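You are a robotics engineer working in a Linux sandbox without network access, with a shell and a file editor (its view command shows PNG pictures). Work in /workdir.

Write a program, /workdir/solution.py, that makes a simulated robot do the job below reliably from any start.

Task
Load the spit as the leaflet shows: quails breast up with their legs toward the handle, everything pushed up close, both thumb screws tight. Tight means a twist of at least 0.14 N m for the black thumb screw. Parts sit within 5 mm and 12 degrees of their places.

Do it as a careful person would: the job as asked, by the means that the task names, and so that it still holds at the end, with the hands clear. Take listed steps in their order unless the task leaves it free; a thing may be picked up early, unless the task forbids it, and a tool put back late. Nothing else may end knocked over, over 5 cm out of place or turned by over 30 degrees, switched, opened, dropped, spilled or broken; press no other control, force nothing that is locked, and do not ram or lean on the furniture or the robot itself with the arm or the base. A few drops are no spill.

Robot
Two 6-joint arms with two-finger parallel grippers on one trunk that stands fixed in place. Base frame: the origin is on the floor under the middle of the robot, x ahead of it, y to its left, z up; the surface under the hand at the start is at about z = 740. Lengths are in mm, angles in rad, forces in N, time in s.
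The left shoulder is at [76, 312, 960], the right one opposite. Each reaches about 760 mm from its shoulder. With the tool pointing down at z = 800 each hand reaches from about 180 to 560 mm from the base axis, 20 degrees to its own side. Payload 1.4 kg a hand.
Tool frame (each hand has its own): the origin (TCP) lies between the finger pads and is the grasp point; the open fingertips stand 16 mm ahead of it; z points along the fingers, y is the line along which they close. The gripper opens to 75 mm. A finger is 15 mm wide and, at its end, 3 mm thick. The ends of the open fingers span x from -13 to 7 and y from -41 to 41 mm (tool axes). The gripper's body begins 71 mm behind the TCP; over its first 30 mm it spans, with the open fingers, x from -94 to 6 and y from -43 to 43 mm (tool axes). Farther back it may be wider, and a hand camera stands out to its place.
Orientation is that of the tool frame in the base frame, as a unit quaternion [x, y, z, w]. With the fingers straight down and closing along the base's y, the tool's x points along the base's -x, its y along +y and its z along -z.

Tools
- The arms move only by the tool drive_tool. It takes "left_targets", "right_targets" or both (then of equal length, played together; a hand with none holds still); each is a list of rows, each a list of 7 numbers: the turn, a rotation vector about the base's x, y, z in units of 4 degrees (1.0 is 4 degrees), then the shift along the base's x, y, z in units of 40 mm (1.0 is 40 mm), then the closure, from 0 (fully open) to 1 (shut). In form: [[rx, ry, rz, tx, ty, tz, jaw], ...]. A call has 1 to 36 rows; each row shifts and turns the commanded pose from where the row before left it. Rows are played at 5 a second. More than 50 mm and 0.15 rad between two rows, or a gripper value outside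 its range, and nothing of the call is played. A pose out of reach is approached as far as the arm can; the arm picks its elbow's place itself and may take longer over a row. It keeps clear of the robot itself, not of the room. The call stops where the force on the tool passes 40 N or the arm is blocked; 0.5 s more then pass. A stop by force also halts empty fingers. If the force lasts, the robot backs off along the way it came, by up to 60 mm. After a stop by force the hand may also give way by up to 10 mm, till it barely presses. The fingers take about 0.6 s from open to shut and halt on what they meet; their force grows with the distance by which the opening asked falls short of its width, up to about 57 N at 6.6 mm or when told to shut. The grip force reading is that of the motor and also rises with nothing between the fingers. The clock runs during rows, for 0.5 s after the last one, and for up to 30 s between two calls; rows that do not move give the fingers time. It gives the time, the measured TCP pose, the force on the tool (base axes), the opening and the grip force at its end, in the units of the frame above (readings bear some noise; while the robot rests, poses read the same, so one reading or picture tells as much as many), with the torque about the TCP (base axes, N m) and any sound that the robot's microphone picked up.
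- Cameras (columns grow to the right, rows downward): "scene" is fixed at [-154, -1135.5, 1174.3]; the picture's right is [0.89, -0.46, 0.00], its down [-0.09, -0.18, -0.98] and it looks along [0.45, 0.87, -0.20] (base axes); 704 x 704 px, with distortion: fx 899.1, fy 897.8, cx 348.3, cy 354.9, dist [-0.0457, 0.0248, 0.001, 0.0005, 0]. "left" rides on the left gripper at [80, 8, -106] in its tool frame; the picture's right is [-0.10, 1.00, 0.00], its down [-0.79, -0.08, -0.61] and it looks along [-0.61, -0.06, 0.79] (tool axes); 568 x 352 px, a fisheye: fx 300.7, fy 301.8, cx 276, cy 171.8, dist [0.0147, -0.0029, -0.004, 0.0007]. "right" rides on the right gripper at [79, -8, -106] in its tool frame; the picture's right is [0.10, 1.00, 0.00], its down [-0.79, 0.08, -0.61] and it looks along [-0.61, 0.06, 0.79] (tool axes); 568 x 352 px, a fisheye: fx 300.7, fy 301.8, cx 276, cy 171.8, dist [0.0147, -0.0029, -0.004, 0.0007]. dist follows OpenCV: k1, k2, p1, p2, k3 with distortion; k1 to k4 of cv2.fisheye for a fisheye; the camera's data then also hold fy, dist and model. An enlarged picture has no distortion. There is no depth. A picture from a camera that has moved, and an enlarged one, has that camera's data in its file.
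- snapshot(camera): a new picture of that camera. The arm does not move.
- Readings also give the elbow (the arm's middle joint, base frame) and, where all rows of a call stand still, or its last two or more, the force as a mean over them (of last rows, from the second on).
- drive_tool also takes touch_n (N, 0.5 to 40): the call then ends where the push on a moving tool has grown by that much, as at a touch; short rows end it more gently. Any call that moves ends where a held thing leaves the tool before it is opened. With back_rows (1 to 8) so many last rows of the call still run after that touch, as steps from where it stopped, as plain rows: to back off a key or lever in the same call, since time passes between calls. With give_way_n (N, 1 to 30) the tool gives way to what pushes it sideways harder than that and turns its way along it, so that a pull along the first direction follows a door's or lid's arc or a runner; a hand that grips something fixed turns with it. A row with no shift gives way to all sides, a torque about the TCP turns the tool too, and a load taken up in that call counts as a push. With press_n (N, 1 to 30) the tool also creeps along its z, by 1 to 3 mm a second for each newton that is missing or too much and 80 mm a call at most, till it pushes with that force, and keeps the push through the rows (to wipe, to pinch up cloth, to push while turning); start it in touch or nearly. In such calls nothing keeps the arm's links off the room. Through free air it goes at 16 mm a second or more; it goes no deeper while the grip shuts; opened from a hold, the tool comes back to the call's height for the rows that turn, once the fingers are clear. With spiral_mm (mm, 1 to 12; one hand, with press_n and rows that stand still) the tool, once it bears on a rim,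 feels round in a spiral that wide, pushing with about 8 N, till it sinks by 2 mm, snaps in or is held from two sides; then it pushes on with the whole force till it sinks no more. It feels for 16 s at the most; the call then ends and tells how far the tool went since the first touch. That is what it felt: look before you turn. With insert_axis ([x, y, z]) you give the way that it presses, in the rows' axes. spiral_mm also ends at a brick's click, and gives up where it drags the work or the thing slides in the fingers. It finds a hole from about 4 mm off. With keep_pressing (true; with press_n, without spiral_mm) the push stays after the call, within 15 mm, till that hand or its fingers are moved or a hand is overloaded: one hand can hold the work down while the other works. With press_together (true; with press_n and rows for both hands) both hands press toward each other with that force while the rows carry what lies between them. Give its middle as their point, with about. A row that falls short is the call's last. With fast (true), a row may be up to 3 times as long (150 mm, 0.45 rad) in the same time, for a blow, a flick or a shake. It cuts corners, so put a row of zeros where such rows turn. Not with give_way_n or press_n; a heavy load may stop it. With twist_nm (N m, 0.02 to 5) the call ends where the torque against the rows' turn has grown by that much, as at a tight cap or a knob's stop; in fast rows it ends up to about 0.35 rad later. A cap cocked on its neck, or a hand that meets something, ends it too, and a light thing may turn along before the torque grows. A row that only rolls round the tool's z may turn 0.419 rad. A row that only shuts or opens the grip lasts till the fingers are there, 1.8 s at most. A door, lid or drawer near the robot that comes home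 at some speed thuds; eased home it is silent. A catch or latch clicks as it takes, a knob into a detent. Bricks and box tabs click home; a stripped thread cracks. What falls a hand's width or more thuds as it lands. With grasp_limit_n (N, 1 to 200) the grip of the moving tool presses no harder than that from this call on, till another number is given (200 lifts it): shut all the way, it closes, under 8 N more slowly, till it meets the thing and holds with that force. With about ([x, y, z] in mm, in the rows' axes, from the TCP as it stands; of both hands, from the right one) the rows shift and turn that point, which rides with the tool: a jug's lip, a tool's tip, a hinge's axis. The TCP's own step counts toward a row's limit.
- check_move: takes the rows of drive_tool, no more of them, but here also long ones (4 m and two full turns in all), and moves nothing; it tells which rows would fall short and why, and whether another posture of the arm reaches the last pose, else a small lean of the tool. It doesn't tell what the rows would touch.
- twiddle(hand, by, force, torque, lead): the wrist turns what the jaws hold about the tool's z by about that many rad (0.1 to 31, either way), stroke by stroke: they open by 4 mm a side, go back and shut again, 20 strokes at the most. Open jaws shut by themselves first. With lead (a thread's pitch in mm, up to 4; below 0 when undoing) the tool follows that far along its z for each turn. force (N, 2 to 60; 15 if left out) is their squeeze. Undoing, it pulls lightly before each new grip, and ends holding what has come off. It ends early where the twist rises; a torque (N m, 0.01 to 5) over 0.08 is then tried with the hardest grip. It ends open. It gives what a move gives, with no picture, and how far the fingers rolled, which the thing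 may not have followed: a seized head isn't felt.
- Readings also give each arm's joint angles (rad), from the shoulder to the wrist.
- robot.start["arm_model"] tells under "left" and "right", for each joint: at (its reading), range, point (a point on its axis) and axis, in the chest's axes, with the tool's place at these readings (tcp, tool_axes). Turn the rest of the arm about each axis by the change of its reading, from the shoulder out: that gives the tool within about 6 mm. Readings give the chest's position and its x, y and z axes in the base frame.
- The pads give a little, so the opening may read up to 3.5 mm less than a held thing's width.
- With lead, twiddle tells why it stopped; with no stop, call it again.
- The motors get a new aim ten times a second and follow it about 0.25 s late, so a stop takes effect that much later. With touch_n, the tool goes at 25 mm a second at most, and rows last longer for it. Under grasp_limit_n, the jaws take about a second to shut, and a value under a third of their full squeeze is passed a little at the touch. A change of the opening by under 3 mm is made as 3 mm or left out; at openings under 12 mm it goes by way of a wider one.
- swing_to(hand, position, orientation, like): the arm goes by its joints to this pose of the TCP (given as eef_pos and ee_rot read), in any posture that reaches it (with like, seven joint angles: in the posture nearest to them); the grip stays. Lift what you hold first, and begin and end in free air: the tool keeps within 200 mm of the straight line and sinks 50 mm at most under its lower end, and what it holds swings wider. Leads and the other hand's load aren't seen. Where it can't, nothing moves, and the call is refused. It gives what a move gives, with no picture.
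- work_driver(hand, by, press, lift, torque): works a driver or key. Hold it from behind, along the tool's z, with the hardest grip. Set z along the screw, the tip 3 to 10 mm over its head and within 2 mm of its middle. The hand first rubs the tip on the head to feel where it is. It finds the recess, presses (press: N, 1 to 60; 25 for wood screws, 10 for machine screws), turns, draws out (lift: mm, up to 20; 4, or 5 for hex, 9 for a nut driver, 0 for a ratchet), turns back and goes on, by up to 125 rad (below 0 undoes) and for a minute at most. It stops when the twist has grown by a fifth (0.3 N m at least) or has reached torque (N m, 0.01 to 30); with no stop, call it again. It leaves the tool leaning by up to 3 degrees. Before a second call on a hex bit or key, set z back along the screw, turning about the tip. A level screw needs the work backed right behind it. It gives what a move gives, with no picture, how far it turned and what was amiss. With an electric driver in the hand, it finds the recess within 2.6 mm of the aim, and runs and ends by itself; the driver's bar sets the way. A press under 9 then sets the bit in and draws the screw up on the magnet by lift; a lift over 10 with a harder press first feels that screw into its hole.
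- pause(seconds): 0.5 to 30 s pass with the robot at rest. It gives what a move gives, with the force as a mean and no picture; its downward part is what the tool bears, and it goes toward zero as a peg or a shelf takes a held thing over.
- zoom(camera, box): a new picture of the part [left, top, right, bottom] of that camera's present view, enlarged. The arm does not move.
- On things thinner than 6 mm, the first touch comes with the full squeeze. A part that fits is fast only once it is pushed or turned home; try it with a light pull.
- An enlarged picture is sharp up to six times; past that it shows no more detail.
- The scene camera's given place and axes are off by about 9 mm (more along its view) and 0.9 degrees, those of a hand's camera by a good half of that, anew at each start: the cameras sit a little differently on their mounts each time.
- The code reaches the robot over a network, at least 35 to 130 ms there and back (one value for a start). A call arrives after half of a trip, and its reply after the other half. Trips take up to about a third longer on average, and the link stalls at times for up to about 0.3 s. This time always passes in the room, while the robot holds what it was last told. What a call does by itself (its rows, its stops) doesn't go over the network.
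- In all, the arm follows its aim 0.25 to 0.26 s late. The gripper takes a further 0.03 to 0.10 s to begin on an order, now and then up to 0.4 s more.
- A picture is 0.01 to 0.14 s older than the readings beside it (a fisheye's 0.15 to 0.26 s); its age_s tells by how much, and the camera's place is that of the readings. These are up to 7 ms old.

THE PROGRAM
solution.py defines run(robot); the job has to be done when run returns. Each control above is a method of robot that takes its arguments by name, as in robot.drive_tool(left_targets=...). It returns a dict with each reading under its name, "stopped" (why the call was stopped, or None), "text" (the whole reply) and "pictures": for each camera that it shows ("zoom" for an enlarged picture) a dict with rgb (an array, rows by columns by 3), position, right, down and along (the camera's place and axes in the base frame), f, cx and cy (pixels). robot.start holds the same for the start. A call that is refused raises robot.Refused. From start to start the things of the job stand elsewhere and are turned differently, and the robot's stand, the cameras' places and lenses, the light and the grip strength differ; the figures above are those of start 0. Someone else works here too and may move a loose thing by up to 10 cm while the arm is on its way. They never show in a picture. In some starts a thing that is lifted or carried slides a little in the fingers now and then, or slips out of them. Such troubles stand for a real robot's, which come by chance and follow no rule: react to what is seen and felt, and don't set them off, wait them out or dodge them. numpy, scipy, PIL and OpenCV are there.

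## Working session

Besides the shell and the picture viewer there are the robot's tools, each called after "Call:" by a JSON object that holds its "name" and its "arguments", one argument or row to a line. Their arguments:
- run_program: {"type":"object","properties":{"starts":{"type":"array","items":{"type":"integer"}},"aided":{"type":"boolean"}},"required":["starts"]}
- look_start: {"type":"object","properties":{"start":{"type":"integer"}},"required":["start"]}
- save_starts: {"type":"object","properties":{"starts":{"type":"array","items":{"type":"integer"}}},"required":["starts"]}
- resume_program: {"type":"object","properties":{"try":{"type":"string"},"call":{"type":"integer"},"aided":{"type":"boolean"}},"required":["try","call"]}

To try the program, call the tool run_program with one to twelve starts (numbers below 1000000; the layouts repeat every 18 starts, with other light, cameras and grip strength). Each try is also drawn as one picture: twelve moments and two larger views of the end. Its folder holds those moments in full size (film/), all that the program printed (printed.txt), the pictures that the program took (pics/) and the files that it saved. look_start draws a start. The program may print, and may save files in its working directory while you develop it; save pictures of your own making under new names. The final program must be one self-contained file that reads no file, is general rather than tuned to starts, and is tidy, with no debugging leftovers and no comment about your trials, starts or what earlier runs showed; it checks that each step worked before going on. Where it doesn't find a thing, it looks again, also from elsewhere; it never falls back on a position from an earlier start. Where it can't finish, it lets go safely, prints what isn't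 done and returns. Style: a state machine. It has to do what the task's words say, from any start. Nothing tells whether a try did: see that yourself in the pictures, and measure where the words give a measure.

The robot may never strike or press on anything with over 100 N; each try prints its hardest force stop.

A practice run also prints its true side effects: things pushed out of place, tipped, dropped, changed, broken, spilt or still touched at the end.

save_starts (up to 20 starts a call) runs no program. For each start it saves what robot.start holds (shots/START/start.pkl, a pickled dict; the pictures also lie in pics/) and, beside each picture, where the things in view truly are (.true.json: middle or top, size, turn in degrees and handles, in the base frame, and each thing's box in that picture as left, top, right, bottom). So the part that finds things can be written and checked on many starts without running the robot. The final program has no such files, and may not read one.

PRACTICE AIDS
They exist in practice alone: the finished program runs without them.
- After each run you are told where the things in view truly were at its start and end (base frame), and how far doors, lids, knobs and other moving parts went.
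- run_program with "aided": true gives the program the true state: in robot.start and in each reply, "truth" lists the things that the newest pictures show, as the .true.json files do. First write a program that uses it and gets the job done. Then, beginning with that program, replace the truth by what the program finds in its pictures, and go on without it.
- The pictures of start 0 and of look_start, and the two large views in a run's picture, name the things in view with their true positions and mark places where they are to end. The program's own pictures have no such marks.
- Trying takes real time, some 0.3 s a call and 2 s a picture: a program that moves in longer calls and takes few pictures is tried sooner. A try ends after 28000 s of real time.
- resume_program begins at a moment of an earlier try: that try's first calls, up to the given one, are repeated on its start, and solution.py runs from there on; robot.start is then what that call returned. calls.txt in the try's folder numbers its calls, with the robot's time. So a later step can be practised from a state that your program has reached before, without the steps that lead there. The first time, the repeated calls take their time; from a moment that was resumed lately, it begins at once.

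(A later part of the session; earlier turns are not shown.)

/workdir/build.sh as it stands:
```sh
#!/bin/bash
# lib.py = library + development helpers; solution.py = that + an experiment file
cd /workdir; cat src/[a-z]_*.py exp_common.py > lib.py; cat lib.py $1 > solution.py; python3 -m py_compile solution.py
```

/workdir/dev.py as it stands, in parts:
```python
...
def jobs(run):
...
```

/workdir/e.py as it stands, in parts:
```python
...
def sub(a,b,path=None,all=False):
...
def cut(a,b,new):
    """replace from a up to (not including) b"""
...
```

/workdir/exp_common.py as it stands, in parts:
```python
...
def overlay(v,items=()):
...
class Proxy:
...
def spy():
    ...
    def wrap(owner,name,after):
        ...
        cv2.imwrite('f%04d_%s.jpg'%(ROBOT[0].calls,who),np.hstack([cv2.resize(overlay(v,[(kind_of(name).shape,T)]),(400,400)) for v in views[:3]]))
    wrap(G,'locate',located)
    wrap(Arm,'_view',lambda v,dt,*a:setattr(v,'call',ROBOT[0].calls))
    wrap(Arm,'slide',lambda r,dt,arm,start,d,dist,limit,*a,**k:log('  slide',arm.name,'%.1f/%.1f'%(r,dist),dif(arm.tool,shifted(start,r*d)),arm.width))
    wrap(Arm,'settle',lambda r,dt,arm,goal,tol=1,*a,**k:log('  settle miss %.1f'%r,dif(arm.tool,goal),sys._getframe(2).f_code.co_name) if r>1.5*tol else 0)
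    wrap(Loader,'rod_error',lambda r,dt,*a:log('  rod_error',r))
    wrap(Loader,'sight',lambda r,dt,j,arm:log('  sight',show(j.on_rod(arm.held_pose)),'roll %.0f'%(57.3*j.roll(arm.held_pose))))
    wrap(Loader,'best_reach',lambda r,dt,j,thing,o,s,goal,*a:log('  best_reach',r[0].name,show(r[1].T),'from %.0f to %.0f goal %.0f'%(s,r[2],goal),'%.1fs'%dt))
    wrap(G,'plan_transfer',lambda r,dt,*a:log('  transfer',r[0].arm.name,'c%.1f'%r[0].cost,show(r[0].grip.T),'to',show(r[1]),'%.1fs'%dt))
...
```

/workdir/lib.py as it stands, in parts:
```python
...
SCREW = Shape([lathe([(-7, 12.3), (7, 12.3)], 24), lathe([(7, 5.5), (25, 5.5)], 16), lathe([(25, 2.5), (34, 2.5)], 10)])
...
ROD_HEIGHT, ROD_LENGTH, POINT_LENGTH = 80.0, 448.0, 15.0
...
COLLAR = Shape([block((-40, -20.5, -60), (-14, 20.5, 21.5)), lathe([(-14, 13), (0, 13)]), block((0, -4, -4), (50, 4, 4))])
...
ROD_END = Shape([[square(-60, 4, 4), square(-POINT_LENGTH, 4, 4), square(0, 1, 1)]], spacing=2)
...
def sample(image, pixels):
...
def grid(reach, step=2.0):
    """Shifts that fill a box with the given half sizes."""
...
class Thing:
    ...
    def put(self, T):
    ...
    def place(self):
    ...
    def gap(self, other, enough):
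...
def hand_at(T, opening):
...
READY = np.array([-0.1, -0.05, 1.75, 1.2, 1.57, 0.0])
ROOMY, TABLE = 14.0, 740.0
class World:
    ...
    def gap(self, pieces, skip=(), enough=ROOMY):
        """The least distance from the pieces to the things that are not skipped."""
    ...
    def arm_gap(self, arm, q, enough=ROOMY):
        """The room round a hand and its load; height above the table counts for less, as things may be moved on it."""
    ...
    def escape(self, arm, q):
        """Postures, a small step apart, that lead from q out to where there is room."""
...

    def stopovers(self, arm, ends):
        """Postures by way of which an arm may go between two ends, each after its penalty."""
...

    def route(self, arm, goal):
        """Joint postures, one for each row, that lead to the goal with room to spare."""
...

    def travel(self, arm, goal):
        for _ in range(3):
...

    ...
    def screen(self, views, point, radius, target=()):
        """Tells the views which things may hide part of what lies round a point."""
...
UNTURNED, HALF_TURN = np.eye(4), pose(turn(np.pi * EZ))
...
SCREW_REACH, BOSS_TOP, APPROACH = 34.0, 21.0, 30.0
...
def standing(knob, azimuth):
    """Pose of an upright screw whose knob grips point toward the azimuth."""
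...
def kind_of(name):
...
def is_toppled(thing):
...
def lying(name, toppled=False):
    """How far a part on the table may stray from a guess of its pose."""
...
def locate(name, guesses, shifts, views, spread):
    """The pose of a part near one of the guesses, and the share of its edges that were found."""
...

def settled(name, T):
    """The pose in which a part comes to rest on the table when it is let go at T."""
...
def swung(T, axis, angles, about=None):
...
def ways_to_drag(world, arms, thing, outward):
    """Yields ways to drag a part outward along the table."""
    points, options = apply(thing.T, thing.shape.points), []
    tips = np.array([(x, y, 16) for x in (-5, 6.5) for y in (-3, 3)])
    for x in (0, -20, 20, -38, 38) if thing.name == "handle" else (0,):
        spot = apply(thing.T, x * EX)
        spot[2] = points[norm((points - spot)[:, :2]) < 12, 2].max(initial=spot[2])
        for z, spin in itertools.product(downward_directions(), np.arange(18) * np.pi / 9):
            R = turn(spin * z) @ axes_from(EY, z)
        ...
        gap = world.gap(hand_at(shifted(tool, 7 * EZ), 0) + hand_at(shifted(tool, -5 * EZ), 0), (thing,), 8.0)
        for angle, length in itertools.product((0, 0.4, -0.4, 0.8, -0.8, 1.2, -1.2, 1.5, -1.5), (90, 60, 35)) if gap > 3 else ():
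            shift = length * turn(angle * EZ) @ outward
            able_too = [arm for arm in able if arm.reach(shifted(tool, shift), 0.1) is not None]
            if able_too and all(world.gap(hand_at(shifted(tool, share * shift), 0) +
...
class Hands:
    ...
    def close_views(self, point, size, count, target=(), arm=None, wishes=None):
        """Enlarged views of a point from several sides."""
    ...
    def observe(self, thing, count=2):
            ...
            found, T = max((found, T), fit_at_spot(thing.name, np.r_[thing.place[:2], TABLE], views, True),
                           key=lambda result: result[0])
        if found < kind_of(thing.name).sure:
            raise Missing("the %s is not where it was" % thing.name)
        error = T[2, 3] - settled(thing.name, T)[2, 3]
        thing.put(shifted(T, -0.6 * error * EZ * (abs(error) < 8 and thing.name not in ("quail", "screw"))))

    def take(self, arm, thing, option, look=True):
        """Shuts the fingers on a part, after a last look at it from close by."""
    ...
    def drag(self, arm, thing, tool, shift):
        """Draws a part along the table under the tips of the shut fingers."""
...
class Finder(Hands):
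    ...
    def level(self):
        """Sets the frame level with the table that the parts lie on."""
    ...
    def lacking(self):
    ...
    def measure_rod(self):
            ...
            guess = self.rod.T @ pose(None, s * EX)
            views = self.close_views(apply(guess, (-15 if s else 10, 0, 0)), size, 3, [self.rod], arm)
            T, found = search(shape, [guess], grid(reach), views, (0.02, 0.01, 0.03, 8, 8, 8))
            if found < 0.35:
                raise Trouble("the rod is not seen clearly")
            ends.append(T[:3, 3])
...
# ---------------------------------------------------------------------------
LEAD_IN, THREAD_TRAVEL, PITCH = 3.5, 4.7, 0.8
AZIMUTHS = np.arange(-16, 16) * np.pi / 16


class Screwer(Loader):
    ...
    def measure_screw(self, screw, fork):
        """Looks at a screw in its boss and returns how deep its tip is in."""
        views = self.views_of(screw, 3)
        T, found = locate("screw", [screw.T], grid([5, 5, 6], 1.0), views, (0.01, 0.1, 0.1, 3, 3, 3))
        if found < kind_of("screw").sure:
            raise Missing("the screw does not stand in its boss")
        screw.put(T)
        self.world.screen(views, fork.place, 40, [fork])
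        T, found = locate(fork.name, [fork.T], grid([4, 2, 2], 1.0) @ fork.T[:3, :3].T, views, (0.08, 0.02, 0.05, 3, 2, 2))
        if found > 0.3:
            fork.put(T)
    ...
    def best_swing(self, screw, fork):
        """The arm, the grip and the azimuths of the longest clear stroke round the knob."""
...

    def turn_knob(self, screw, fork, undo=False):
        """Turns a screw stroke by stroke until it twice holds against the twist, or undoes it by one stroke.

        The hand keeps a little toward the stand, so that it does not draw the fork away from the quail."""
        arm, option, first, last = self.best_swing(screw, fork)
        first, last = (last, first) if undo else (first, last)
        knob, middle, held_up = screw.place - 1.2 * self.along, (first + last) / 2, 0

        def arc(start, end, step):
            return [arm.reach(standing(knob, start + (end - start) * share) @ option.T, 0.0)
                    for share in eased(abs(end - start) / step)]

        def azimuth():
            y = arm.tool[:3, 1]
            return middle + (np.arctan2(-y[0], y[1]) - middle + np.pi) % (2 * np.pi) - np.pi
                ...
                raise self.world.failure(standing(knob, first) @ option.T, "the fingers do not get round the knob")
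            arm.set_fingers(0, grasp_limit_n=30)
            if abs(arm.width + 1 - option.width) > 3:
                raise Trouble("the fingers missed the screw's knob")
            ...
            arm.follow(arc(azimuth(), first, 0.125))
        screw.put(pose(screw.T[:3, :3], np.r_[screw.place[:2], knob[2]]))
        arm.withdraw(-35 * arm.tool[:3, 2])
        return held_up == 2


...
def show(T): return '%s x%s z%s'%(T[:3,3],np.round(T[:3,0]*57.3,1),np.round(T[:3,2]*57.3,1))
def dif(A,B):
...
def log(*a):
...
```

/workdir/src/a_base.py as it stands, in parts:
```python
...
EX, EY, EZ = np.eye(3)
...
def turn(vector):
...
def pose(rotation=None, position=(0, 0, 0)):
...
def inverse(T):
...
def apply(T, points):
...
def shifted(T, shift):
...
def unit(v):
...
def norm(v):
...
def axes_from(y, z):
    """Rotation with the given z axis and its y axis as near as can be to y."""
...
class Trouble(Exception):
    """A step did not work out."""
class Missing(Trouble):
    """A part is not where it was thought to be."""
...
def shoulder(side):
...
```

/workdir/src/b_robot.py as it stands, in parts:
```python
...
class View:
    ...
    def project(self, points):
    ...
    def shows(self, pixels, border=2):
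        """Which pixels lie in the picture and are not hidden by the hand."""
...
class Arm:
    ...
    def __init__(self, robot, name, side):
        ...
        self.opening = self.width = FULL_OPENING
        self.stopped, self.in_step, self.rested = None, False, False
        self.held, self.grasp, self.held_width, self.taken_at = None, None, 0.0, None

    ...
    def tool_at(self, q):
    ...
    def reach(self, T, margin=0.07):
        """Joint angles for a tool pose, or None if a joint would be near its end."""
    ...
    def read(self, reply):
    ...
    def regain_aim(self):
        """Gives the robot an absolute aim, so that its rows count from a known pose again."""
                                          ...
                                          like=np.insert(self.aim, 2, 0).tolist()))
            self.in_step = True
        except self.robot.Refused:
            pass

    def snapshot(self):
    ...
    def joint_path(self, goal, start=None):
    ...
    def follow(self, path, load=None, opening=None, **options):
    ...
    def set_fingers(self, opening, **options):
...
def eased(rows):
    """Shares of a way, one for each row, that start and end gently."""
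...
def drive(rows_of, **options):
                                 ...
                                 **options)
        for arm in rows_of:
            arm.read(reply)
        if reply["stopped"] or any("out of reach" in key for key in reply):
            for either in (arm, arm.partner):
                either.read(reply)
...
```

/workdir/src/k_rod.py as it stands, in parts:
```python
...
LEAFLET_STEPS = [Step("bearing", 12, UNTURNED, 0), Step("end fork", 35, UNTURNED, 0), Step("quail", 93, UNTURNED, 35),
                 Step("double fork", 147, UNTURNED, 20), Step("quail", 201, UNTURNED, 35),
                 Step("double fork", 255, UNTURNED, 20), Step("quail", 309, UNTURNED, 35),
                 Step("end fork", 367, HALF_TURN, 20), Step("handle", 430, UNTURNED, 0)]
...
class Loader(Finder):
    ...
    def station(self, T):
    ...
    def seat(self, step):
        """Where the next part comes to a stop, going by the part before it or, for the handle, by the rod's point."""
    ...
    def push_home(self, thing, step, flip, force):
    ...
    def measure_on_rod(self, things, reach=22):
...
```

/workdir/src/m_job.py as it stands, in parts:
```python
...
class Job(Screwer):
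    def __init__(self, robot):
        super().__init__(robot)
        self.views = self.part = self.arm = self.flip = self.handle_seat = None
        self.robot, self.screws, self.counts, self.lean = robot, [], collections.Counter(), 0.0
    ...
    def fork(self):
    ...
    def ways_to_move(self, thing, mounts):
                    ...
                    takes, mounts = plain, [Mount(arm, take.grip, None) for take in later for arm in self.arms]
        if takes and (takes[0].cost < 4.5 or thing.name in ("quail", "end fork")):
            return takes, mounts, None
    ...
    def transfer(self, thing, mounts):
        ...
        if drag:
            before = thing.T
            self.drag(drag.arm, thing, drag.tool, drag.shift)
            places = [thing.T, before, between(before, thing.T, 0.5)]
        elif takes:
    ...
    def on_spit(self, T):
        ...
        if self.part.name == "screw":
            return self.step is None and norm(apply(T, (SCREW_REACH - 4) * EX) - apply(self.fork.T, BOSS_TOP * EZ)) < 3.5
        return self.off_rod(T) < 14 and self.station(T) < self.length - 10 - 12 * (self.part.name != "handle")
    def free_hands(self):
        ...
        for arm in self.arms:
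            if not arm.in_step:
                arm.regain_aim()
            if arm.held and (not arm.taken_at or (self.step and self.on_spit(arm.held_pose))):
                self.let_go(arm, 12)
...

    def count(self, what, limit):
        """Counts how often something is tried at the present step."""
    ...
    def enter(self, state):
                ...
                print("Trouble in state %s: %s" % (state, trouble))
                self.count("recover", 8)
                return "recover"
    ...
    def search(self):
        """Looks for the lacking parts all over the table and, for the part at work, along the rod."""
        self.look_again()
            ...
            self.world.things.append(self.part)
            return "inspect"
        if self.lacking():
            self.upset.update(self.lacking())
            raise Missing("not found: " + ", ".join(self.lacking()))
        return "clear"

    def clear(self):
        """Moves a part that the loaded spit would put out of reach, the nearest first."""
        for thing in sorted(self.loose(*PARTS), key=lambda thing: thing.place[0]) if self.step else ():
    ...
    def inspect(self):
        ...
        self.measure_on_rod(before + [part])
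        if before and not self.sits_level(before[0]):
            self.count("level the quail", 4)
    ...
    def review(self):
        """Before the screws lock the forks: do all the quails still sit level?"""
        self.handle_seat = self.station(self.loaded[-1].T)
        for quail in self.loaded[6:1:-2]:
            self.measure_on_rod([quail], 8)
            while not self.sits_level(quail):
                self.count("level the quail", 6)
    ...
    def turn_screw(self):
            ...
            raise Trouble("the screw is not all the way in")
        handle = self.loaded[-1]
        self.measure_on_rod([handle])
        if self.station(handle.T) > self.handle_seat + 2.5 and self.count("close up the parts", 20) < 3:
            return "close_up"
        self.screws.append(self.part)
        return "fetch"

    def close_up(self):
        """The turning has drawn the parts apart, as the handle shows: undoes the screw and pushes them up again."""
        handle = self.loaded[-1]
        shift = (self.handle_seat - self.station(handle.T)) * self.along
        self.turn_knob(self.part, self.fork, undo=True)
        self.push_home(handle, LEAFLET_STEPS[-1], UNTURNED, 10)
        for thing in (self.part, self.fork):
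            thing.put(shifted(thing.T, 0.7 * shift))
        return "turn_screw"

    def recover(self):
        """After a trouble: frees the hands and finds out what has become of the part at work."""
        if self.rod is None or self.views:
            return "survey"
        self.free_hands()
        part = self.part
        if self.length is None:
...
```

View /workdir/v/a.png

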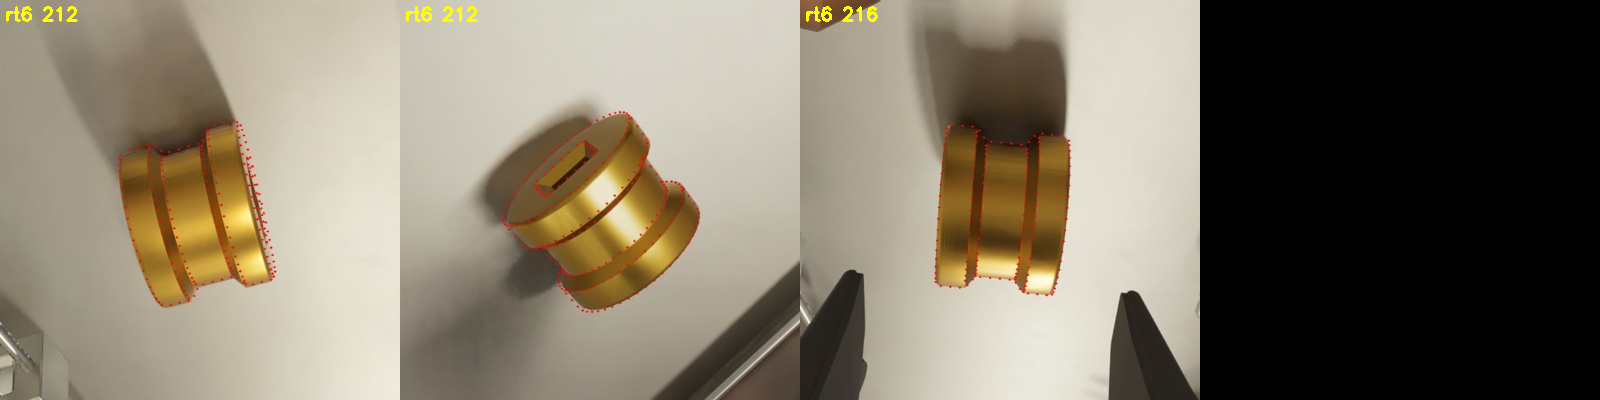

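```bash
cd /workdir && cat > t42.py <<'E'
from dev import *
for s in (3,5,6,8,10,11,14,16,18,27):
    J=jobs('047_start%d'%s); ks=sorted(J)
    a=[c for c in ks if J[c][1]=='gauge'][0]; b=[c for c in ks if J[c][0].length][0]
    print(s,dif(J[b][0].rod.T,J[a][0].rod.T), apply(J[b][0].rod.T,J[b][0].length*EX)-apply(J[a][0].rod.T,ROD_LENGTH*EX))
E
timeout 300 python3 t42.py; ./L 047 10 150 172 200 | grep -v CHECK; ./LG 047 10 169 171
```

```text
3 r[ 0.2  0.1 -0.1] d[-0.8 -1.6  0.8] [-1.7  1.9 -0.8]
5 r[ 0.1  0.1 -0.1] d[ 1.4 -0.2 -1.7] [ 0.7  1.5 -2.6]
6 r[ 0.1 -0.2 -0. ] d[-0.  -1.4  0.1] [-0.2  1.  -0.9]
8 r[ 0.4  0.  -0.2] d[0.3 0.3 0.2] [-1.5  0.2 -3.1]
10 r[-0.2 -0.2 -0. ] d[-2.4 -0.6 -0.5] [-2.5  0.2  1.1]
11 r[ 0.4  0.  -0.2] d[-0.1 -0.3  2.1] [-1.8  1.6 -1.3]
14 r[-0.5  0.3 -0.8] d[ 2.9 -1.7 -4.3] [-3.1  1.7 -0.2]
16 r[-0.2  0.5  0. ] d[-1.9  0.2  0.6] [-1.8  2.4  2.3]
18 r[ 0.  -0.1  0. ] d[-1.2 -0.3  0. ] [-1.2  1.4 -0.1]
27 r[-0.3 -0.3  0. ] d[-1.5  0.9  1.4] [-1.2  1.7  3.4]
 150 STATE clear bearing
 157   observe screw 0.82 [591.6 222.4 752.6] y-154.0 r[-0.2 -1.4 0.2] d[-2.0 -2.7 0.9] TRUE [580, 213, 753] y116 t90
 157   transfer left c2.6 [4.3 3.1 13.1] x[51.7 -5.8 -24.1] z[-24.8 -12.0 -50.2] to [365.0 10.0 753.7] x[48.1 27.8 14.2] z[-12.3 -7.1 55.5] 0.3s
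 161   take screw 0.82 [591.4 219.6 751.3] y-154.5 r[0.1 -0.5 -0.5] d[1.4 2.4 -1.2] TRUE [580, 213, 753] y116 t90
 169   took left screw 23.6 [4.3 3.1 13.1] x[51.7 -5.8 -24.1] z[-24.8 -12.0 -50.2]
 170 TROUBLE Trouble no clear way for the left arm ['clear', 'transfer', 'put_down', 'go', 'travel', 'route']
 170 STATE recover bearing
call           wanted                                moved                                 aim-motors
170 glide       -0   -32   -36    66    -0    -0 |     0   -30   -25    70    -3    -2 |    -5   -42   -27    20   -11    -8
171 glide       -0   -12   -24    36    -0    -0 |     0   -28    -5    24     0     0 |    -5   -27   -43    33   -11    -8
```

```bash
cd /workdir && ./build.sh exp9.py && cat > t42.py <<'E'
from dev import *
J=jobs('047_start10'); job,st=J[170]; arm=job.arms[0]; w=job.world
print(st,arm.held.name,arm.q*57.3,show(arm.tool),w.arm_gap(arm,arm.q))
out=w.escape(arm,arm.q); print(len(out),[round(w.arm_gap(arm,q),1) for q in out],show(arm.tool_at(out[-1])))
for t in w.things:
    T=arm.tool; ps=hand_at(T,arm.width)+[Thing('',SCREW,arm.held_pose)]
    g=[p.gap(t,20.) for p in ps]
    if min(g)<20: print(t.name,t.place,np.array(g))
print([p.low[2] for p in ps])
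E
timeout 300 python3 t42.py
```

```text
recover screw [ 15.3  67.1  47.1  56.3 115.3  34.5] [580.8 217.1 785.2] x[-50.1 -16.6 -22.3] z[ 15.4  21.6 -50.8] 6.631773706119333
5 [np.float64(6.6), np.float64(9.8), np.float64(12.6), np.float64(13.4), 14.0] [578.5 213.7 811.2] x[-50.1 -14.7 -23.5] z[ 15.4  25.5 -48.9]
stand [536.8 240.5 818.8] [11. 20. 20. 11.]
rod [536.8 240.5 818.8] [ 8.9 20.  18.  20. ]
screw [591.6 222.4 752.6] [ 9.8  3.5 20.  -5.6]
[np.float64(771.4820506325669), np.float64(764.7954420796633), np.float64(822.8995412479373), np.float64(758.9479248746267)]
```

```bash
cd /workdir && cat > t42.py <<'E'
from dev import *
J=jobs('047_start10'); job,st=J[170]; arm=job.arms[0]; w=job.world
x=unit([48.1,27.8,14.2]); z=unit([-12.3,-7.1,55.5]); T=pose(axes_from(np.cross(z,x),z),(365,10,753.7))
tool=shifted(T@arm.grasp,22*EZ); q=arm.reach(tool,.04); print(q*57.3,show(tool))
out=w.escape(arm,q); print(len(out),[round(w.arm_gap(arm,q),1) for q in out],show(arm.tool_at(out[-1])))
t=time.time()
try: r=w.route(arm,q); print(len(r))
except Trouble as e: print(e)
print(time.time()-t)
o=w.escape(arm,arm.q)[-1]
for p,s in w.stopovers(arm,[o]):
    if s is not None: print(p,arm.tool_at(s)[:3,3],'%.1f'%min(w.arm_gap(arm,o+(s-o)*k) for k in np.linspace(0,1,12)),'%.1f'%min(w.arm_gap(arm,READY+(s-READY)*k) for k in np.linspace(0,1,22)))
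print(sum(s is None for p,s in w.stopovers(arm,[o])))
E
timeout 300 python3 t42.py
```

```text
[  44.7   32.8  108.3   30.3   75.2 -109. ] [364.6  13.1 790.3] x[ 51.6  22.9 -10.1] z[ -3.7 -16.  -54.9]
3 [np.float64(7.8), np.float64(10.9), 14.0] [364.6  13.1 808.3] x[ 51.6  22.9 -10.1] z[ -3.7 -16.  -54.9]
no clear way for the left arm
0.17555522918701172
0 [ 339.7  332.5 1010.7] 0.3 14.0
0 [563.7 216.2 861.2] 1.7 10.2
0 [529.1 222.  931.2] 3.0 14.0
0 [489.7 228.5 841.2] -7.0 13.5
0 [509.4 225.2 811.2] -3.9 -2.6
250 [545.3 213.7 883.2] 1.7 14.0
250 [604.2 267.7 816. ] 3.5 -5.2
250 [422.7 209.4 788.9] -5.2 7.9
250 [559.6 272.4 844.8] -16.0 -16.0
250 [584.2 225.  814. ] 11.7 -6.5
250 [488.5 209.9 843.2] -6.9 14.0
250 [474.6 240.1 872.7] -1.3 14.0
250 [541.4 320.4 860.6] -13.9 -3.2
250 [475.1 251.8 880.3] -6.8 14.0
250 [524.6 299.  829.6] -20.5 -19.5
7
```

```bash
cd /workdir && F='s/r\[[^]]*\] d\[[^]]*\] TRUE/TRUE/'; grep -B9 -A8 "TROUBLE" runs/047_start16/log.txt | grep -v "identify\|fit_at_spot\|CHECK\|rod_error" | sed "$F" | cut -c1-170; echo; grep -B9 -A6 "TROUBLE" runs/047_start5/log.txt | grep -v "identify\|fit_at_spot\|CHECK" | sed "$F" | cut -c1-170; echo;  grep -B6 -A3 "TROUBLE.*get hold" runs/047_start{3,27}/log.txt -h | grep -v "identify\|fit_at_spot\|CHECK" | sed "$F" | cut -c1-190
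```

```text
 644   fit_on_rod double fork 0.48 [535.0 143.8 820.5] y-90.4 TRUE [541, 143, 819] y90 t0
 644   fit_on_rod quail 0.56 [540.3 196.6 817.1] y-90.8 TRUE [542, 197, 824] y-90 t0
 644   on rod quail [93.3 5.2 -3.2] x[57.3 -0.7 0.2] z[-0.3 -1.3 57.3] roll 1 TRUE [542, 197, 824] y-90 t0
 644   on rod double fork [146.1 0.0 -0.0] x[57.3 -0.4 -0.3] z[0.3 0.2 57.3] roll -0 TRUE [541, 143, 819] y90 t0
 644   best_reach left [-4.0 0.0 7.0] x[57.3 -0.0 0.0] z[0.0 0.0 -57.3] from 93 to 87 goal 87 0.1s
 650   settle miss 5.3 r[0.7 -0.9 -0.1] d[4.2 -0.6 2.6] take
 653   settle miss 5.2 r[0.9 1.2 -0.1] d[-2.8 0.3 -3.6] take
 653 TROUBLE Trouble the fingers do not get round the quail ['inspect', 'set_level', 'regrip', 'take', 'failure']
 653 STATE recover double fork
 661   fit_on_rod double fork 0.74 [535.2 143.0 820.4] y-90.4 TRUE [541, 143, 819] y90 t0
 661   on rod double fork [146.9 0.2 -0.1] x[57.3 -0.3 -0.1] z[0.1 0.7 57.3] roll -1 TRUE [541, 143, 819] y90 t0
 662 STATE inspect double fork

 762 STATE push double fork
 762   best_reach right [13.7 -13.7 19.0] x[-0.0 -49.1 -29.5] z[-12.5 28.7 -48.0] from 273 to 246 goal 246 0.0s
 774   slide right 25.7/27.0 r[-0.5 -0.1 -0.1] d[0.1 -0.8 0.9] 0.0
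 776 STATE inspect double fork
 783   rod_error [-0.6 -0.0 -0.4]
 783   rod_error [0.0 0.0 0.0]
 783   fit_on_rod double fork 0.31 [539.6 -14.1 818.2] y-94.9 TRUE [540, -15, 819] y88 t0
 783 TROUBLE Missing the double fork is not seen on the rod ['_run_module_as_main', '_run_code', '<module>', 'inspect', 'measure_on_rod']
 784 STATE recover double fork
 792   rod_error [0.6 0.0 0.5]
 792   rod_error [1.7 0.0 0.1]
 792   fit_on_rod double fork 0.70 [539.4 -16.6 818.2] y-92.2 TRUE [540, -15, 819] y88 t0
 792   on rod double fork [254.7 -0.3 -0.1] x[57.3 -2.3 0.0] z[-0.2 -4.0 57.2] roll 4 TRUE [540, -15, 819] y88 t0

 227 STATE clear bearing
 235   observe double fork 0.68 [631.1 38.1 751.3] y-69.2 TRUE [638, 38, 751] y-69 t0
 235   transfer right c3.1 [0.6 -17.5 21.2] x[-14.8 -43.1 -34.7] z[0.1 35.9 -44.6] to [470.0 -235.0 751.0] x[-0.0 -57.3 0.0] z[0.0 0.0 57.3] 0.2s
 240   take double fork 0.72 [632.8 33.4 750.9] y-68.9 TRUE [638, 38, 751] y-69 t0
 243   settle miss 2.9 r[0.5 -0.2 0.3] d[1.1 1.7 1.9] take
 248 TROUBLE Trouble the fingers did not get hold of the double fork ['clear', 'transfer', 'lift', 'take', 'failure']
 248 STATE recover bearing
 260   observe double fork 0.58 [640.9 34.1 749.9] y-50.6 TRUE [646, 33, 751] y-49 t0
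--
 385 STATE clear bearing
 391   observe double fork 0.72 [579.3 12.8 749.4] y45.2 TRUE [583, 13, 751] y-135 t0
 391   transfer left c5.4 [1.2 14.0 20.7] x[-40.5 36.1 -18.5] z[-2.8 -28.6 -49.6] to [400.0 -130.0 751.0] x[57.3 0.0 0.0] z[0.0 0.0 57.3] 0.0s
 395   take double fork 0.69 [578.0 10.1 750.0] y45.3 TRUE [583, 13, 751] y-135 t0
 401 TROUBLE Trouble the fingers did not get hold of the double fork ['clear', 'transfer', 'lift', 'take', 'failure']
 401 STATE recover bearing
 413   observe double fork 0.71 [578.7 2.8 749.6] y30.4 TRUE [583, 2, 751] y-150 t0
```

```bash
cd /workdir && cat e.py && cat > ed10.py <<'E'
from e import *
# drift
sub('''        self.stopped, self.in_step, self.rested = None, False, False
''','''        self.stopped, self.in_step, self.rested, self.calls = None, False, False, 0
''')
sub('''            self.in_step = True
        except self.robot.Refused:
            pass
''','''            self.in_step, self.calls = True, 0
        except self.robot.Refused:
            pass

    def keep_in_step(self):
        """In free air: regains the aim if it is lost, or if it may have drifted over many calls."""
        if not self.in_step or (self.calls > 35 and not self.held):
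            self.regain_aim()
''')
sub('''        for arm in rows_of:
            arm.read(reply)
''','''        for arm in rows_of:
            arm.read(reply)
            arm.calls += 1
''')
sub('''            if not arm.in_step:
                arm.regain_aim()
            arm.follow(self.route(arm, goal))''','''            arm.keep_in_step()
            arm.follow(self.route(arm, goal))''')
# routes
cut('''    def stopovers(self, arm, ends):''','''    def travel(self, arm, goal):''','''    def stopovers(self, arm, ends, count):
        """Postures by way of which an arm may go between two ends, each after its penalty."""
        chance = np.random.default_rng(0)
        yield 0, READY
        for q in ends:
            T = arm.tool_at(q)
            inward = unit((shoulder(arm.side) - T[:3, 3]) * [1, 1, 0])
            for shift in (-50 * T[:3, 2], 50 * EZ + 15 * inward, 120 * EZ + 50 * inward, 30 * EZ + 90 * inward, 70 * inward):
                yield 0, arm.reach(shifted(T, shift))
            for _ in range(count):
                shift = chance.normal(40 * (EZ + inward), 50)
                yield 250, arm.reach(pose(turn(chance.normal(0, 0.25, 3)) @ T[:3, :3], T[:3, 3] + shift))
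                yield 250, arm.reach(arm.tool_at(chance.normal(q - [0, 0.15, 0, 0, 0, 0], [0.06, 0.06, 0.06, 0.12, 0.12, 0.12])))

    def connect(self, arm, ends, count):
        """A chain of postures between two ends, with room to spare from each to the next; None if none is found."""
        stops = [(0, q) for q in ends] + [stop for stop in self.stopovers(arm, ends, count) if stop[1] is not None]
        penalties, stops = (np.array(column) for column in zip(*stops))
        lengths = norm((stops[:, None] - stops) * [500, 500, 400, 250, 200, 110])

        @functools.cache
        def room(a, b):
            least = ROOMY
            for share in sorted(np.linspace(0, 1, int(lengths[a, b] / 20) + 2), key=lambda share: share * 5.1 % 1):
                least = self.arm_gap(arm, stops[a] + (stops[b] - stops[a]) * share, least) if least > 0.5 * most - 1 else least
            return least

        most = min(self.arm_gap(arm, q) for q in ends)
        for needed in (most - 2, 0.5 * most - 1):
            costs = lengths + 60 + penalties
            for _ in range(600):
                towards, way = dijkstra(costs.T, indices=1, return_predecessors=True)[1], [0]
                if towards[0] < 0:
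                    break
                while way[-1] != 1:
                    way.append(towards[way[-1]])
                blocked = next((leg for leg in zip(way, way[1:]) if room(*sorted(leg)) <= needed), None)
                if not blocked:
                    return list(stops[way])
                costs[blocked] = costs[blocked[::-1]] = np.inf
                costs[:, [stop for stop in blocked if room(stop, stop) <= needed]] = np.inf
        return None

    def route(self, arm, goal):
        """Joint postures, one for each row, that lead to the goal."""
        out, back = self.escape(arm, arm.q), self.escape(arm, goal)
        stops = self.connect(arm, (out[-1], back[-1]), 10) or self.connect(arm, (out[-1], back[-1]), 45)
        if not stops:
            raise Trouble("no clear way for the %s arm" % arm.name)
        return out[1:] + [q for a, b in zip(stops, stops[1:]) for q in arm.joint_path(b, start=a)] + back[-2::-1]

''')
# direction of handle and quail
sub('''def settled(name, T):''','''def wrong_way_round(T, views):
    """Whether a handle at T would have its steel end where the views show wood."""
    redder = 0.0
    for view in views:
        facing = 13 * unit(apply(inverse(T), view.eye) * [0, 1, 1])
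        pixels = view.project(apply(T, facing + np.outer([-45, -42, -39, 37, 40, 43], EX)))
        redness = np.log(sample(view.rgb, pixels) + 25.0) @ [1, 0, -1]
        redder += (np.median(redness[:3]) - np.median(redness[3:])) * view.shows(pixels).all()
    return redder > 0.1


def settled(name, T):''')
sub('''                           key=lambda result: result[0])
        if found < kind_of(thing.name).sure:
''','''                           key=lambda result: result[0])
        if thing.name == "quail" or (thing.name == "handle" and wrong_way_round(T, views)):
            other = locate(thing.name, swung(T @ HALF_TURN, EZ, (0, -0.12, 0.12)), grid([16, 16, 4]), views,
                           lying(thing.name, is_toppled(thing)))
            T, found = other if thing.name == "handle" or other[1] > found + 0.06 else (T, found)
        if found < kind_of(thing.name).sure:
''')
# dragging
sub('''    """Yields ways to drag a part outward along the table."""
''','''    """Yields ways to drag a part outward along the table; one that would roll, only along its axis."""
''')
sub('''    tips = np.array([(x, y, 16) for x in (-5, 6.5) for y in (-3, 3)])
''','''    tips = np.array([(x, y, 16) for x in (-5, 6.5) for y in (-3, 3)])
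    ways = [turn(angle * EZ) @ outward for angle in (0, 0.4, -0.4, 0.8, -0.8, 1.2, -1.2, 1.5, -1.5)]
    if thing.name in ("bearing", "handle") and abs(thing.T[2, 0]) < 0.5:
        ways = [way for way in ways if abs(way @ thing.T[:3, 0]) > 0.75]
''')
sub('''        for angle, length in itertools.product((0, 0.4, -0.4, 0.8, -0.8, 1.2, -1.2, 1.5, -1.5), (90, 60, 35)) if gap > 3 else ():
            shift = length * turn(angle * EZ) @ outward
''','''        for way, length in itertools.product(ways, (90, 60, 35)) if gap > 3 else ():
            shift = length * way
''')
sub('''        if takes and (takes[0].cost < 4.5 or thing.name''','''        if takes and (takes[0].cost < 4.5 + 1.5 * self.counts[thing, "dragged"] or thing.name''')
sub('''            before = thing.T
            self.drag(''','''            before = thing.T
            self.counts[thing, "dragged"] += 1
            self.drag(''')
# gauge
sub('''            views = self.close_views(apply(guess, (-15 if s else 10, 0, 0)), size, 3, [self.rod], arm)
            T, found = search(shape, [guess], grid(reach), views, (0.02, 0.01, 0.03, 8, 8, 8))
            if found < 0.35:
                raise''','''            for sure in (0.35, 0.32, 0.28):
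                views = self.close_views(apply(guess, (-15 if s else 10, 0, 0)), size, 3, [self.rod], arm)
                T, found = search(shape, [guess], grid(reach), views, (0.02, 0.01, 0.03, 8, 8, 8))
                if found > sure:
                    break
            else:
                raise''')
sub('''self.count("recover", 8)''','''self.count("recover", 12)''')
# screws
sub('''        T, found = locate("screw", [screw.T], grid([5, 5, 6], 1.0), views, (0.01, 0.1, 0.1, 3, 3, 3))
        if found < kind_of("screw").sure:
            raise Missing("the screw does not stand in its boss")
        screw.put(T)
        self.world.screen(views, fork.place, 40, [fork])
        T, found = locate(fork.name, [fork.T], grid([4, 2, 2], 1.0) @ fork.T[:3, :3].T, views, (0.08, 0.02, 0.05, 3, 2, 2))
''','''        T, found = locate("screw", [screw.T], grid([12, 8, 6], 1.0) @ self.rod.T[:3, :3].T, views, (0.01, 0.1, 0.1, 3, 3, 3))
        if found < kind_of("screw").sure:
            raise Missing("the screw does not stand in its boss")
        screw.put(T)
        guess = shifted(fork.T, self.along * (self.along @ (apply(T, SCREW_REACH * EX) - fork.place)))
        self.world.screen(views, fork.place, 40, [fork])
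        T, found = locate(fork.name, [guess], grid([4, 2, 2], 1.0) @ fork.T[:3, :3].T, views, (0.08, 0.02, 0.05, 3, 2, 2))
''')
cut('''    def turn_knob(self, screw, fork, undo=False):''','''        def azimuth():''','''    def turn_knob(self, screw, fork, undo=False):
        """Turns a screw stroke by stroke until it twice holds against the twist, or undoes it by one stroke.

        While it turns, the hand bears toward the stand, so that it does not draw the fork away from its seat."""
        arm, option, first, last = self.best_swing(screw, fork)
        first, last = (last, first) if undo else (first, last)
        knob, middle, travel, held_up = screw.place - 1.5 * self.along, (first + last) / 2, 0.0, []

        def arc(start, end, step, bias=0.0):
            path = [arm.reach(standing(knob - bias * self.along, start + (end - start) * share) @ option.T, 0.0)
                    for share in eased(abs(end - start) / step)]
            return [q for q in path if q is not None]

''')
cut('''            arm.set_fingers(0, grasp_limit_n=30)
''','''        screw.put(pose(screw.T[:3, :3], np.r_[screw.place[:2], knob[2]]))''','''            arm.set_fingers(0, grasp_limit_n=float(np.clip(30 + 10 * (travel - THREAD_TRAVEL - 1), 30, 50)))
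            if abs(arm.width + 1 - option.width) > 3:
                raise Trouble("the fingers missed the screw's knob")
            end, step = (max(last, first - 0.8), 0.05) if any(held_up[-3:]) else (last, 0.1)
            arm.follow(arc(first, end, step, 4.0) + arc(end, end, step), np.zeros(6), twist_nm=1.0 if undo else TWIST)
            held_up.append("torque grew" in (arm.stopped or ""))
            travel += PITCH * (first - azimuth()) / (2 * np.pi)
            knob[2] = max(screw.place[2] - travel, min(screw.place[2], fork.place[2] + TIGHT_HEIGHT))
            arm.set_fingers(option.width + option.spare)
            arm.keep_in_step()
            if sum(held_up[-4:]) == 2 or undo:
                break
            arm.follow(arc(azimuth(), first, 0.125))
''')
sub('''        return held_up == 2
''','''        return sum(held_up[-4:]) == 2
''')
sub('''LEAD_IN, THREAD_TRAVEL, PITCH = 3.5, 4.7, 0.8
''','''LEAD_IN, THREAD_TRAVEL, PITCH = 3.5, 4.7, 0.8
TIGHT_HEIGHT = BOSS_TOP + SCREW_REACH - LEAD_IN - THREAD_TRAVEL
TWIST = 0.25  # N m, well over the 0.14 that count as tight
''')
# job
sub('''        self.views = self.part = self.arm = self.flip = self.handle_seat = None''','''        self.views = self.part = self.arm = self.flip = self.seats = None''')
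sub('''norm(apply(T, (SCREW_REACH - 4) * EX) - apply(self.fork.T, BOSS_TOP * EZ)) < 3.5''','''norm(apply(T, (SCREW_REACH - 4) * EX) - apply(self.fork.T, BOSS_TOP * EZ)) < 15''')
sub('''    def count(self, what, limit):''','''    def sits_askew(self, thing):
        """Whether a second look confirms that a part does not sit level."""
        if not self.sits_level(thing):
            self.measure_on_rod([thing], 8)
        return not self.sits_level(thing)

    def count(self, what, limit):''')
sub('''        if before and not self.sits_level(before[0]):''','''        if before and self.sits_askew(before[0]):''')
sub('''        self.handle_seat = self.station(self.loaded[-1].T)
''','''        self.seats = {thing: self.station(thing.T) for thing in self.loaded}
''')
sub('''            while not self.sits_level(quail):''','''            while self.sits_askew(quail):''')
cut('''        handle = self.loaded[-1]
        self.measure_on_rod([handle])
''','''    def recover(self):''','''        return "close_up"

    def close_up(self):
        """If the turning has drawn the parts apart, pushes them up again; with the screw undone, if its fork has moved."""
        handle, tries = self.loaded[-1], self.count("close up the parts", 20)
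        self.measure_on_rod([handle])
        if self.station(handle.T) < self.seats[handle] + 2 or tries > 4:
            self.screws.append(self.part)
            return "fetch"
        self.measure_on_rod([self.fork], 8)
        drawn = self.station(self.fork.T) - self.seats[self.fork]
        undo = drawn > 2.5 and tries < 4
        if undo:
            self.turn_knob(self.part, self.fork, undo=True)
            for thing in (self.part, self.fork):
                thing.put(shifted(thing.T, -drawn * self.along))
        self.push_home(handle, LEAFLET_STEPS[-1], UNTURNED, 8)
        return "turn_screw" if undo else "close_up"

''')
sub('''            return "inspect"
        if self.lacking():
''','''            return "inspect"
        if self.step is None and self.lacking():
            self.part = Thing("screw", SCREW, standing(apply(self.fork.T, (TIGHT_HEIGHT + 2) * EZ), 0.0))
            self.measure_screw(self.part, self.fork)
            self.world.things.append(self.part)
            return "turn_screw"
        if self.lacking():
''')
sub('''all over the table and, for the part at work, along the rod."""''','''all over the table and, for the part at work, on the spit."""''')
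E
python3 ed10.py && ./build.sh exp9.py && timeout 100 python3 lint.py; grep -n "handle_seat" -r src *.py | grep -v "^ed\|^lib\|^solution" | head
```

```text
import glob
def files(): return sorted(glob.glob('/workdir/src/*.py'))
def sub(a,b,path=None,all=False):
    hits=[f for f in ([path] if path else files()) if a in open(f).read()]
    assert len(hits)==1 or (all and hits),(hits,a[:70])
    for f in hits:
        s=open(f).read(); assert all or s.count(a)==1,('many',a[:70]); open(f,'w').write(s.replace(a,b))
def cut(a,b,new):
    """replace from a up to (not including) b"""
    hits=[f for f in files() if a in open(f).read()]; assert len(hits)==1,(hits,a[:70])
    s=open(hits[0]).read(); assert s.count(a)==1,('many',a); i=s.index(a); j=s.index(b,i+1) if b else len(s); open(hits[0],'w').write(s[:i]+new+s[j:])
unused globals []
unknown attrs ['CORNER', 'SIZE', 'STEP']
unused attrs ['__doc__', 'advance', 'back_off', 'change_hands', 'close_up', 'fetch', 'find_parts', 'gauge', 'give_up', 'inspect', 'recover', 'review', 'set_screw', 'shoot', 'turn_screw']
bad call take 1010
long lines []
```

```bash
cd /workdir && grep -n "shoot" src/*.py; python3 - <<'E'
s=open('exp_common.py').read()
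s=s.replace("""    wrap(G,'locate',located)
""","""    wrap(G,'locate',located)
    def searched(r,dt,shape,guesses,shifts,views,*a,**k):
        if shape in(COLLAR,ROD_END):
            log('  gauge fit %.2f'%r[1]); cv2.imwrite('f%04d_gauge.jpg'%ROBOT[0].calls,np.hstack([cv2.resize(overlay(v,[(shape,r[0])]),(400,400)) for v in views[:3]]))
    wrap(G,'search',searched)
    wrap(G,'wrong_way_round',lambda r,dt,*a:log('  wrong way',r))
""")
open('exp_common.py','w').write(s)
E
./build.sh exp9.py; timeout 100 python3 t42.py | head -4; cat mock.py
```

```text
src/c_calib.py:137:    def shoot(arm):
src/c_calib.py:141:    shots = [shoot(arm) for arm in arms]
src/c_calib.py:146:        shots += [shoot(arm) for arm in arms]
[  44.7   32.8  108.3   30.3   75.2 -109. ] [364.6  13.1 790.3] x[ 51.6  22.9 -10.1] z[ -3.7 -16.  -54.9]
3 [np.float64(7.8), np.float64(10.9), 14.0] [364.6  13.1 808.3] x[ 51.6  22.9 -10.1] z[ -3.7 -16.  -54.9]
45
0.21469926834106445
from layouts import *
import lib,traceback
G=lib.__dict__
G['FRICTION']*=0; G['SAG']*=0; G['BACKLASH']*=0; G['GIVE']*=0
start=pickle.load(open('shots/0/start.pkl','rb'))
class R:
    Refused=type('Refused',(Exception,),{})
    def __init__(s): s.start=start; s.calls=0; s.rows=0; s.pics=0
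JOB=[None]; VERB=os.environ.get('V')
def out(*a):
    if VERB: print(*a,flush=True)
def callers(): return [f.name for f in traceback.extract_stack()]
def drive(rows_of,**o):
    for arm,rows in rows_of.items():
        arm.robot.calls+=(len(rows)+35)//36; arm.robot.rows+=len(rows)
        was=arm.motors; arm.motors=arm.aim-arm.strain; arm.stopped=None
        arm.width=max(arm.opening,arm.held.hw if arm.held else 0)
        if arm.opening==0 and not arm.held:
            f=sys._getframe()
            while f:
                if f.f_code.co_name in('take','turn_knob') and 'use' not in callers():
                    arm.width=f.f_locals['option'].width-1
                    if 'thing' in f.f_locals: f.f_locals['thing'].hw=arm.width
                f=f.f_back
        if 'twist_nm' in o:
            arm.turns=getattr(arm,'turns',0)+sum(abs(r[2]) for r in rows)*deg(4)
            if arm.turns>37: arm.stopped='torque grew'; arm.motors=was
G['drive']=drive
def aims(s,path,load=None): return list(path)
Arm.aims_along=aims; Arm.learn_lag=lambda s,b:0; Arm.rest=lambda s:0
def zoom(s,p=None,size=0):
    s.robot.pics+=1; v=View(s.wide_picture,s.tool@s.mount); return v
Arm.zoom=Arm.snapshot=zoom
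G['locate']=lambda name,guesses,*a:(guesses[0],.9)
Loader.rod_error=lambda *a:np.zeros(3)
slide=Arm.slide
def slide2(arm,start,d,dist,limit,*a,**k):
    who=sys._getframe(1); j=JOB[0]
    if who.f_code.co_name in('push_home','spike','carry','stab'):
        s=who.f_locals['s'] if who.f_code.co_name=='push_home' else j.station(start@inverse(arm.grasp)); dist=min(dist,s-j.step.seat)
    if who.f_code.co_name=='put_down': dist=7
    if who.f_code.co_name=='drag': dist=6
    if who.f_code.co_name=='insert': dist=3+LEAD_IN
    return slide(arm,start,d,dist,limit,*a,**k)
Arm.slide=slide2
fb=Screwer.find_boss
def fb2(j,fork,arm,views,screws,spread):
    return apply(fork.T,BOSS_TOP*EZ)
Screwer.find_boss=fb2
sp=Loader.spike
def sp2(j,arm,step,o):
    print('   spike',arm.name,'look %.2f'%-unit((arm.grasp@arm.mount)[:3,3])[0],'z',arm.grasp[:3,2]*57.3); return sp(j,arm,step,o)
Loader.spike=sp2
ms=Screwer.measure_screw
def ms2(j,s,f):
    r=ms(j,s,f)
    for a in j.arms: a.turns=0
    return r
Screwer.measure_screw=ms2
route=World.route; STAT=[]
def route2(w,arm,goal,*a):
    t0=time.time(); p=route(w,arm,goal,*a); dt=time.time()-t0
    ends=min(w.arm_gap(arm,arm.q),w.arm_gap(arm,goal)); g=min(w.arm_gap(arm,q) for q in p[::2]+[goal]); STAT.append((dt,len(p)))
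    if g<min(ends,6)-2.5 or dt>4 or len(p)>80: print('   route gap %.1f ends %.1f rows %d %.1fs'%(g,ends,len(p),dt),callers()[-6:-2])
    return p
World.route=route2
tr=Job.transfer
def tr2(j,t,m):
    a=t.place[:2].copy(); t0=time.time(); tr(j,t,m); print('   transfer',t.name,a,'->',t.place[:2],sys._getframe(1).f_code.co_name,'%.0fs'%(time.time()-t0),flush=True)
Job.transfer=tr2
dr=Hands.drag
def dr2(j,*a): print('   DRAG'); dr(j,*a)
Hands.drag=dr2
lf=Hands.lift
def lf2(j,arm,t,o):
    c=grip_cost(j.world,arm,t.T,o,(t,))
    if c>2.8: print('   lift cost %.1f'%c,t.name,arm.name,sys._getframe(1).f_code.co_name)
    lf(j,arm,t,o)
Hands.lift=lf2
bs=Screwer.best_swing
def bs2(j,*a):
    r=bs(j,*a); print('   swing',r[0].name,'tilt %.2f'%(2*r[1].cost),'%.2f'%(r[2]-r[3])); return r
Screwer.best_swing=bs2
def mock(s):
    j0=layout(s); rb=R(); job=JOB[0]=Job(rb); job.world,job.rod,job.length=j0.world,j0.rod,448.
    for a in job.arms: a.in_step=True; a.motors=a.aim=SURVEY_JOINTS[-1].copy(); a.command=forward(a.aim,a.side)
    state='clear'; T0=time.time(); seq=[]; STAT.clear()
    print('== layout',s,job.rod.place,flush=True)
    while state and state not in('recover','give_up'):
        out(state,job.step.name if job.step else 'screw'); seq.append(state)
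        try: state=job.enter(state)
        except Exception: traceback.print_exc(limit=-4); break
    print('   end',state,len(job.loaded),len(job.screws),'changes',seq.count('change_hands'),'calls',rb.calls,'rows',rb.rows,'pics',rb.pics,'cpu %.0f'%(time.time()-T0),'routes %d %.0fs'%(len(STAT),sum(x[0] for x in STAT)),flush=True)
    return job
if __name__=='__main__':
    for s in map(int,sys.argv[1:]): mock(s)Traceback (most recent call last):
  File "/workdir/t42.py", line 11, in <module>
    for p,s in w.stopovers(arm,[o]):
               ~~~~~~~~~~~^^^^^^^^^
TypeError: World.stopovers() missing 1 required positional argument: 'count'
```

```bash
cd /workdir && (timeout 400 python3 mock.py 6 10 14 > m1.txt 2>&1 & timeout 400 python3 mock.py 12 1 17 > m2.txt 2>&1; wait); cat m1.txt m2.txt | grep -v "transfer\|lift cost"
```

```text
== layout 6 [490. 290. 820.]
   spike left look 0.56 z [  0.   43.  -37.8]
   spike left look 0.56 z [  0.   43.  -37.8]
   spike left look 0.56 z [ -0.   43.  -37.8]
   swing left tilt 0.15 2.75
   swing right tilt 0.15 2.75
   end None 9 2 changes 4 calls 648 rows 5949 pics 139 cpu 94 routes 157 4s
== layout 10 [540. 240. 820.]
   spike left look 0.56 z [  0.   43.  -37.8]
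   spike right look 0.28 z [-16.9  41.1 -36.1]
   spike right look 0.33 z [-16.9   0.  -54.7]
   swing left tilt 0.30 2.75
   swing right tilt 0.70 2.55
   end None 9 2 changes 4 calls 651 rows 5859 pics 143 cpu 69 routes 157 4s
== layout 14 [590. 240. 820.]
   spike right look -0.01 z [-32.4  35.5 -31.2]
   spike right look 0.28 z [-16.9  35.3 -41.9]
Trouble in state fetch: no hand gets at the double fork
   end recover 5 0 changes 3 calls 239 rows 1814 pics 52 cpu 76 routes 58 1s
== layout 12 [640. 340. 820.]
   spike left look -0.34 z [ 16.9  41.1 -36.1]
   spike left look -0.34 z [ 16.9  35.3 -41.9]
   spike right look 0.28 z [-16.9  28.6 -46.7]
   swing left tilt 0.90 1.96
   swing right tilt 1.10 1.57
   end None 9 2 changes 5 calls 733 rows 5969 pics 144 cpu 46 routes 160 4s
== layout 1 [490. 240. 820.]
   spike left look 0.56 z [  0.   43.  -37.8]
   spike left look 0.56 z [  0.   43.  -37.8]
   spike right look 0.33 z [-16.9   0.  -54.7]
   swing left tilt 0.15 2.75
   swing right tilt 0.15 2.75
   end None 9 2 changes 3 calls 618 rows 5684 pics 136 cpu 82 routes 150 4s
== layout 17 [590. 190. 820.]
   DRAG
   DRAG
   spike right look -0.01 z [-32.4  35.5 -31.2]
   spike right look 0.33 z [-16.9  18.8 -51.4]
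   spike right look 0.58 z [ -0.   11.4 -56.2]
   swing left tilt 0.70 2.16
   swing right tilt 0.90 2.36
   end None 9 2 changes 3 calls 667 rows 6088 pics 143 cpu 40 routes 161 4s
```

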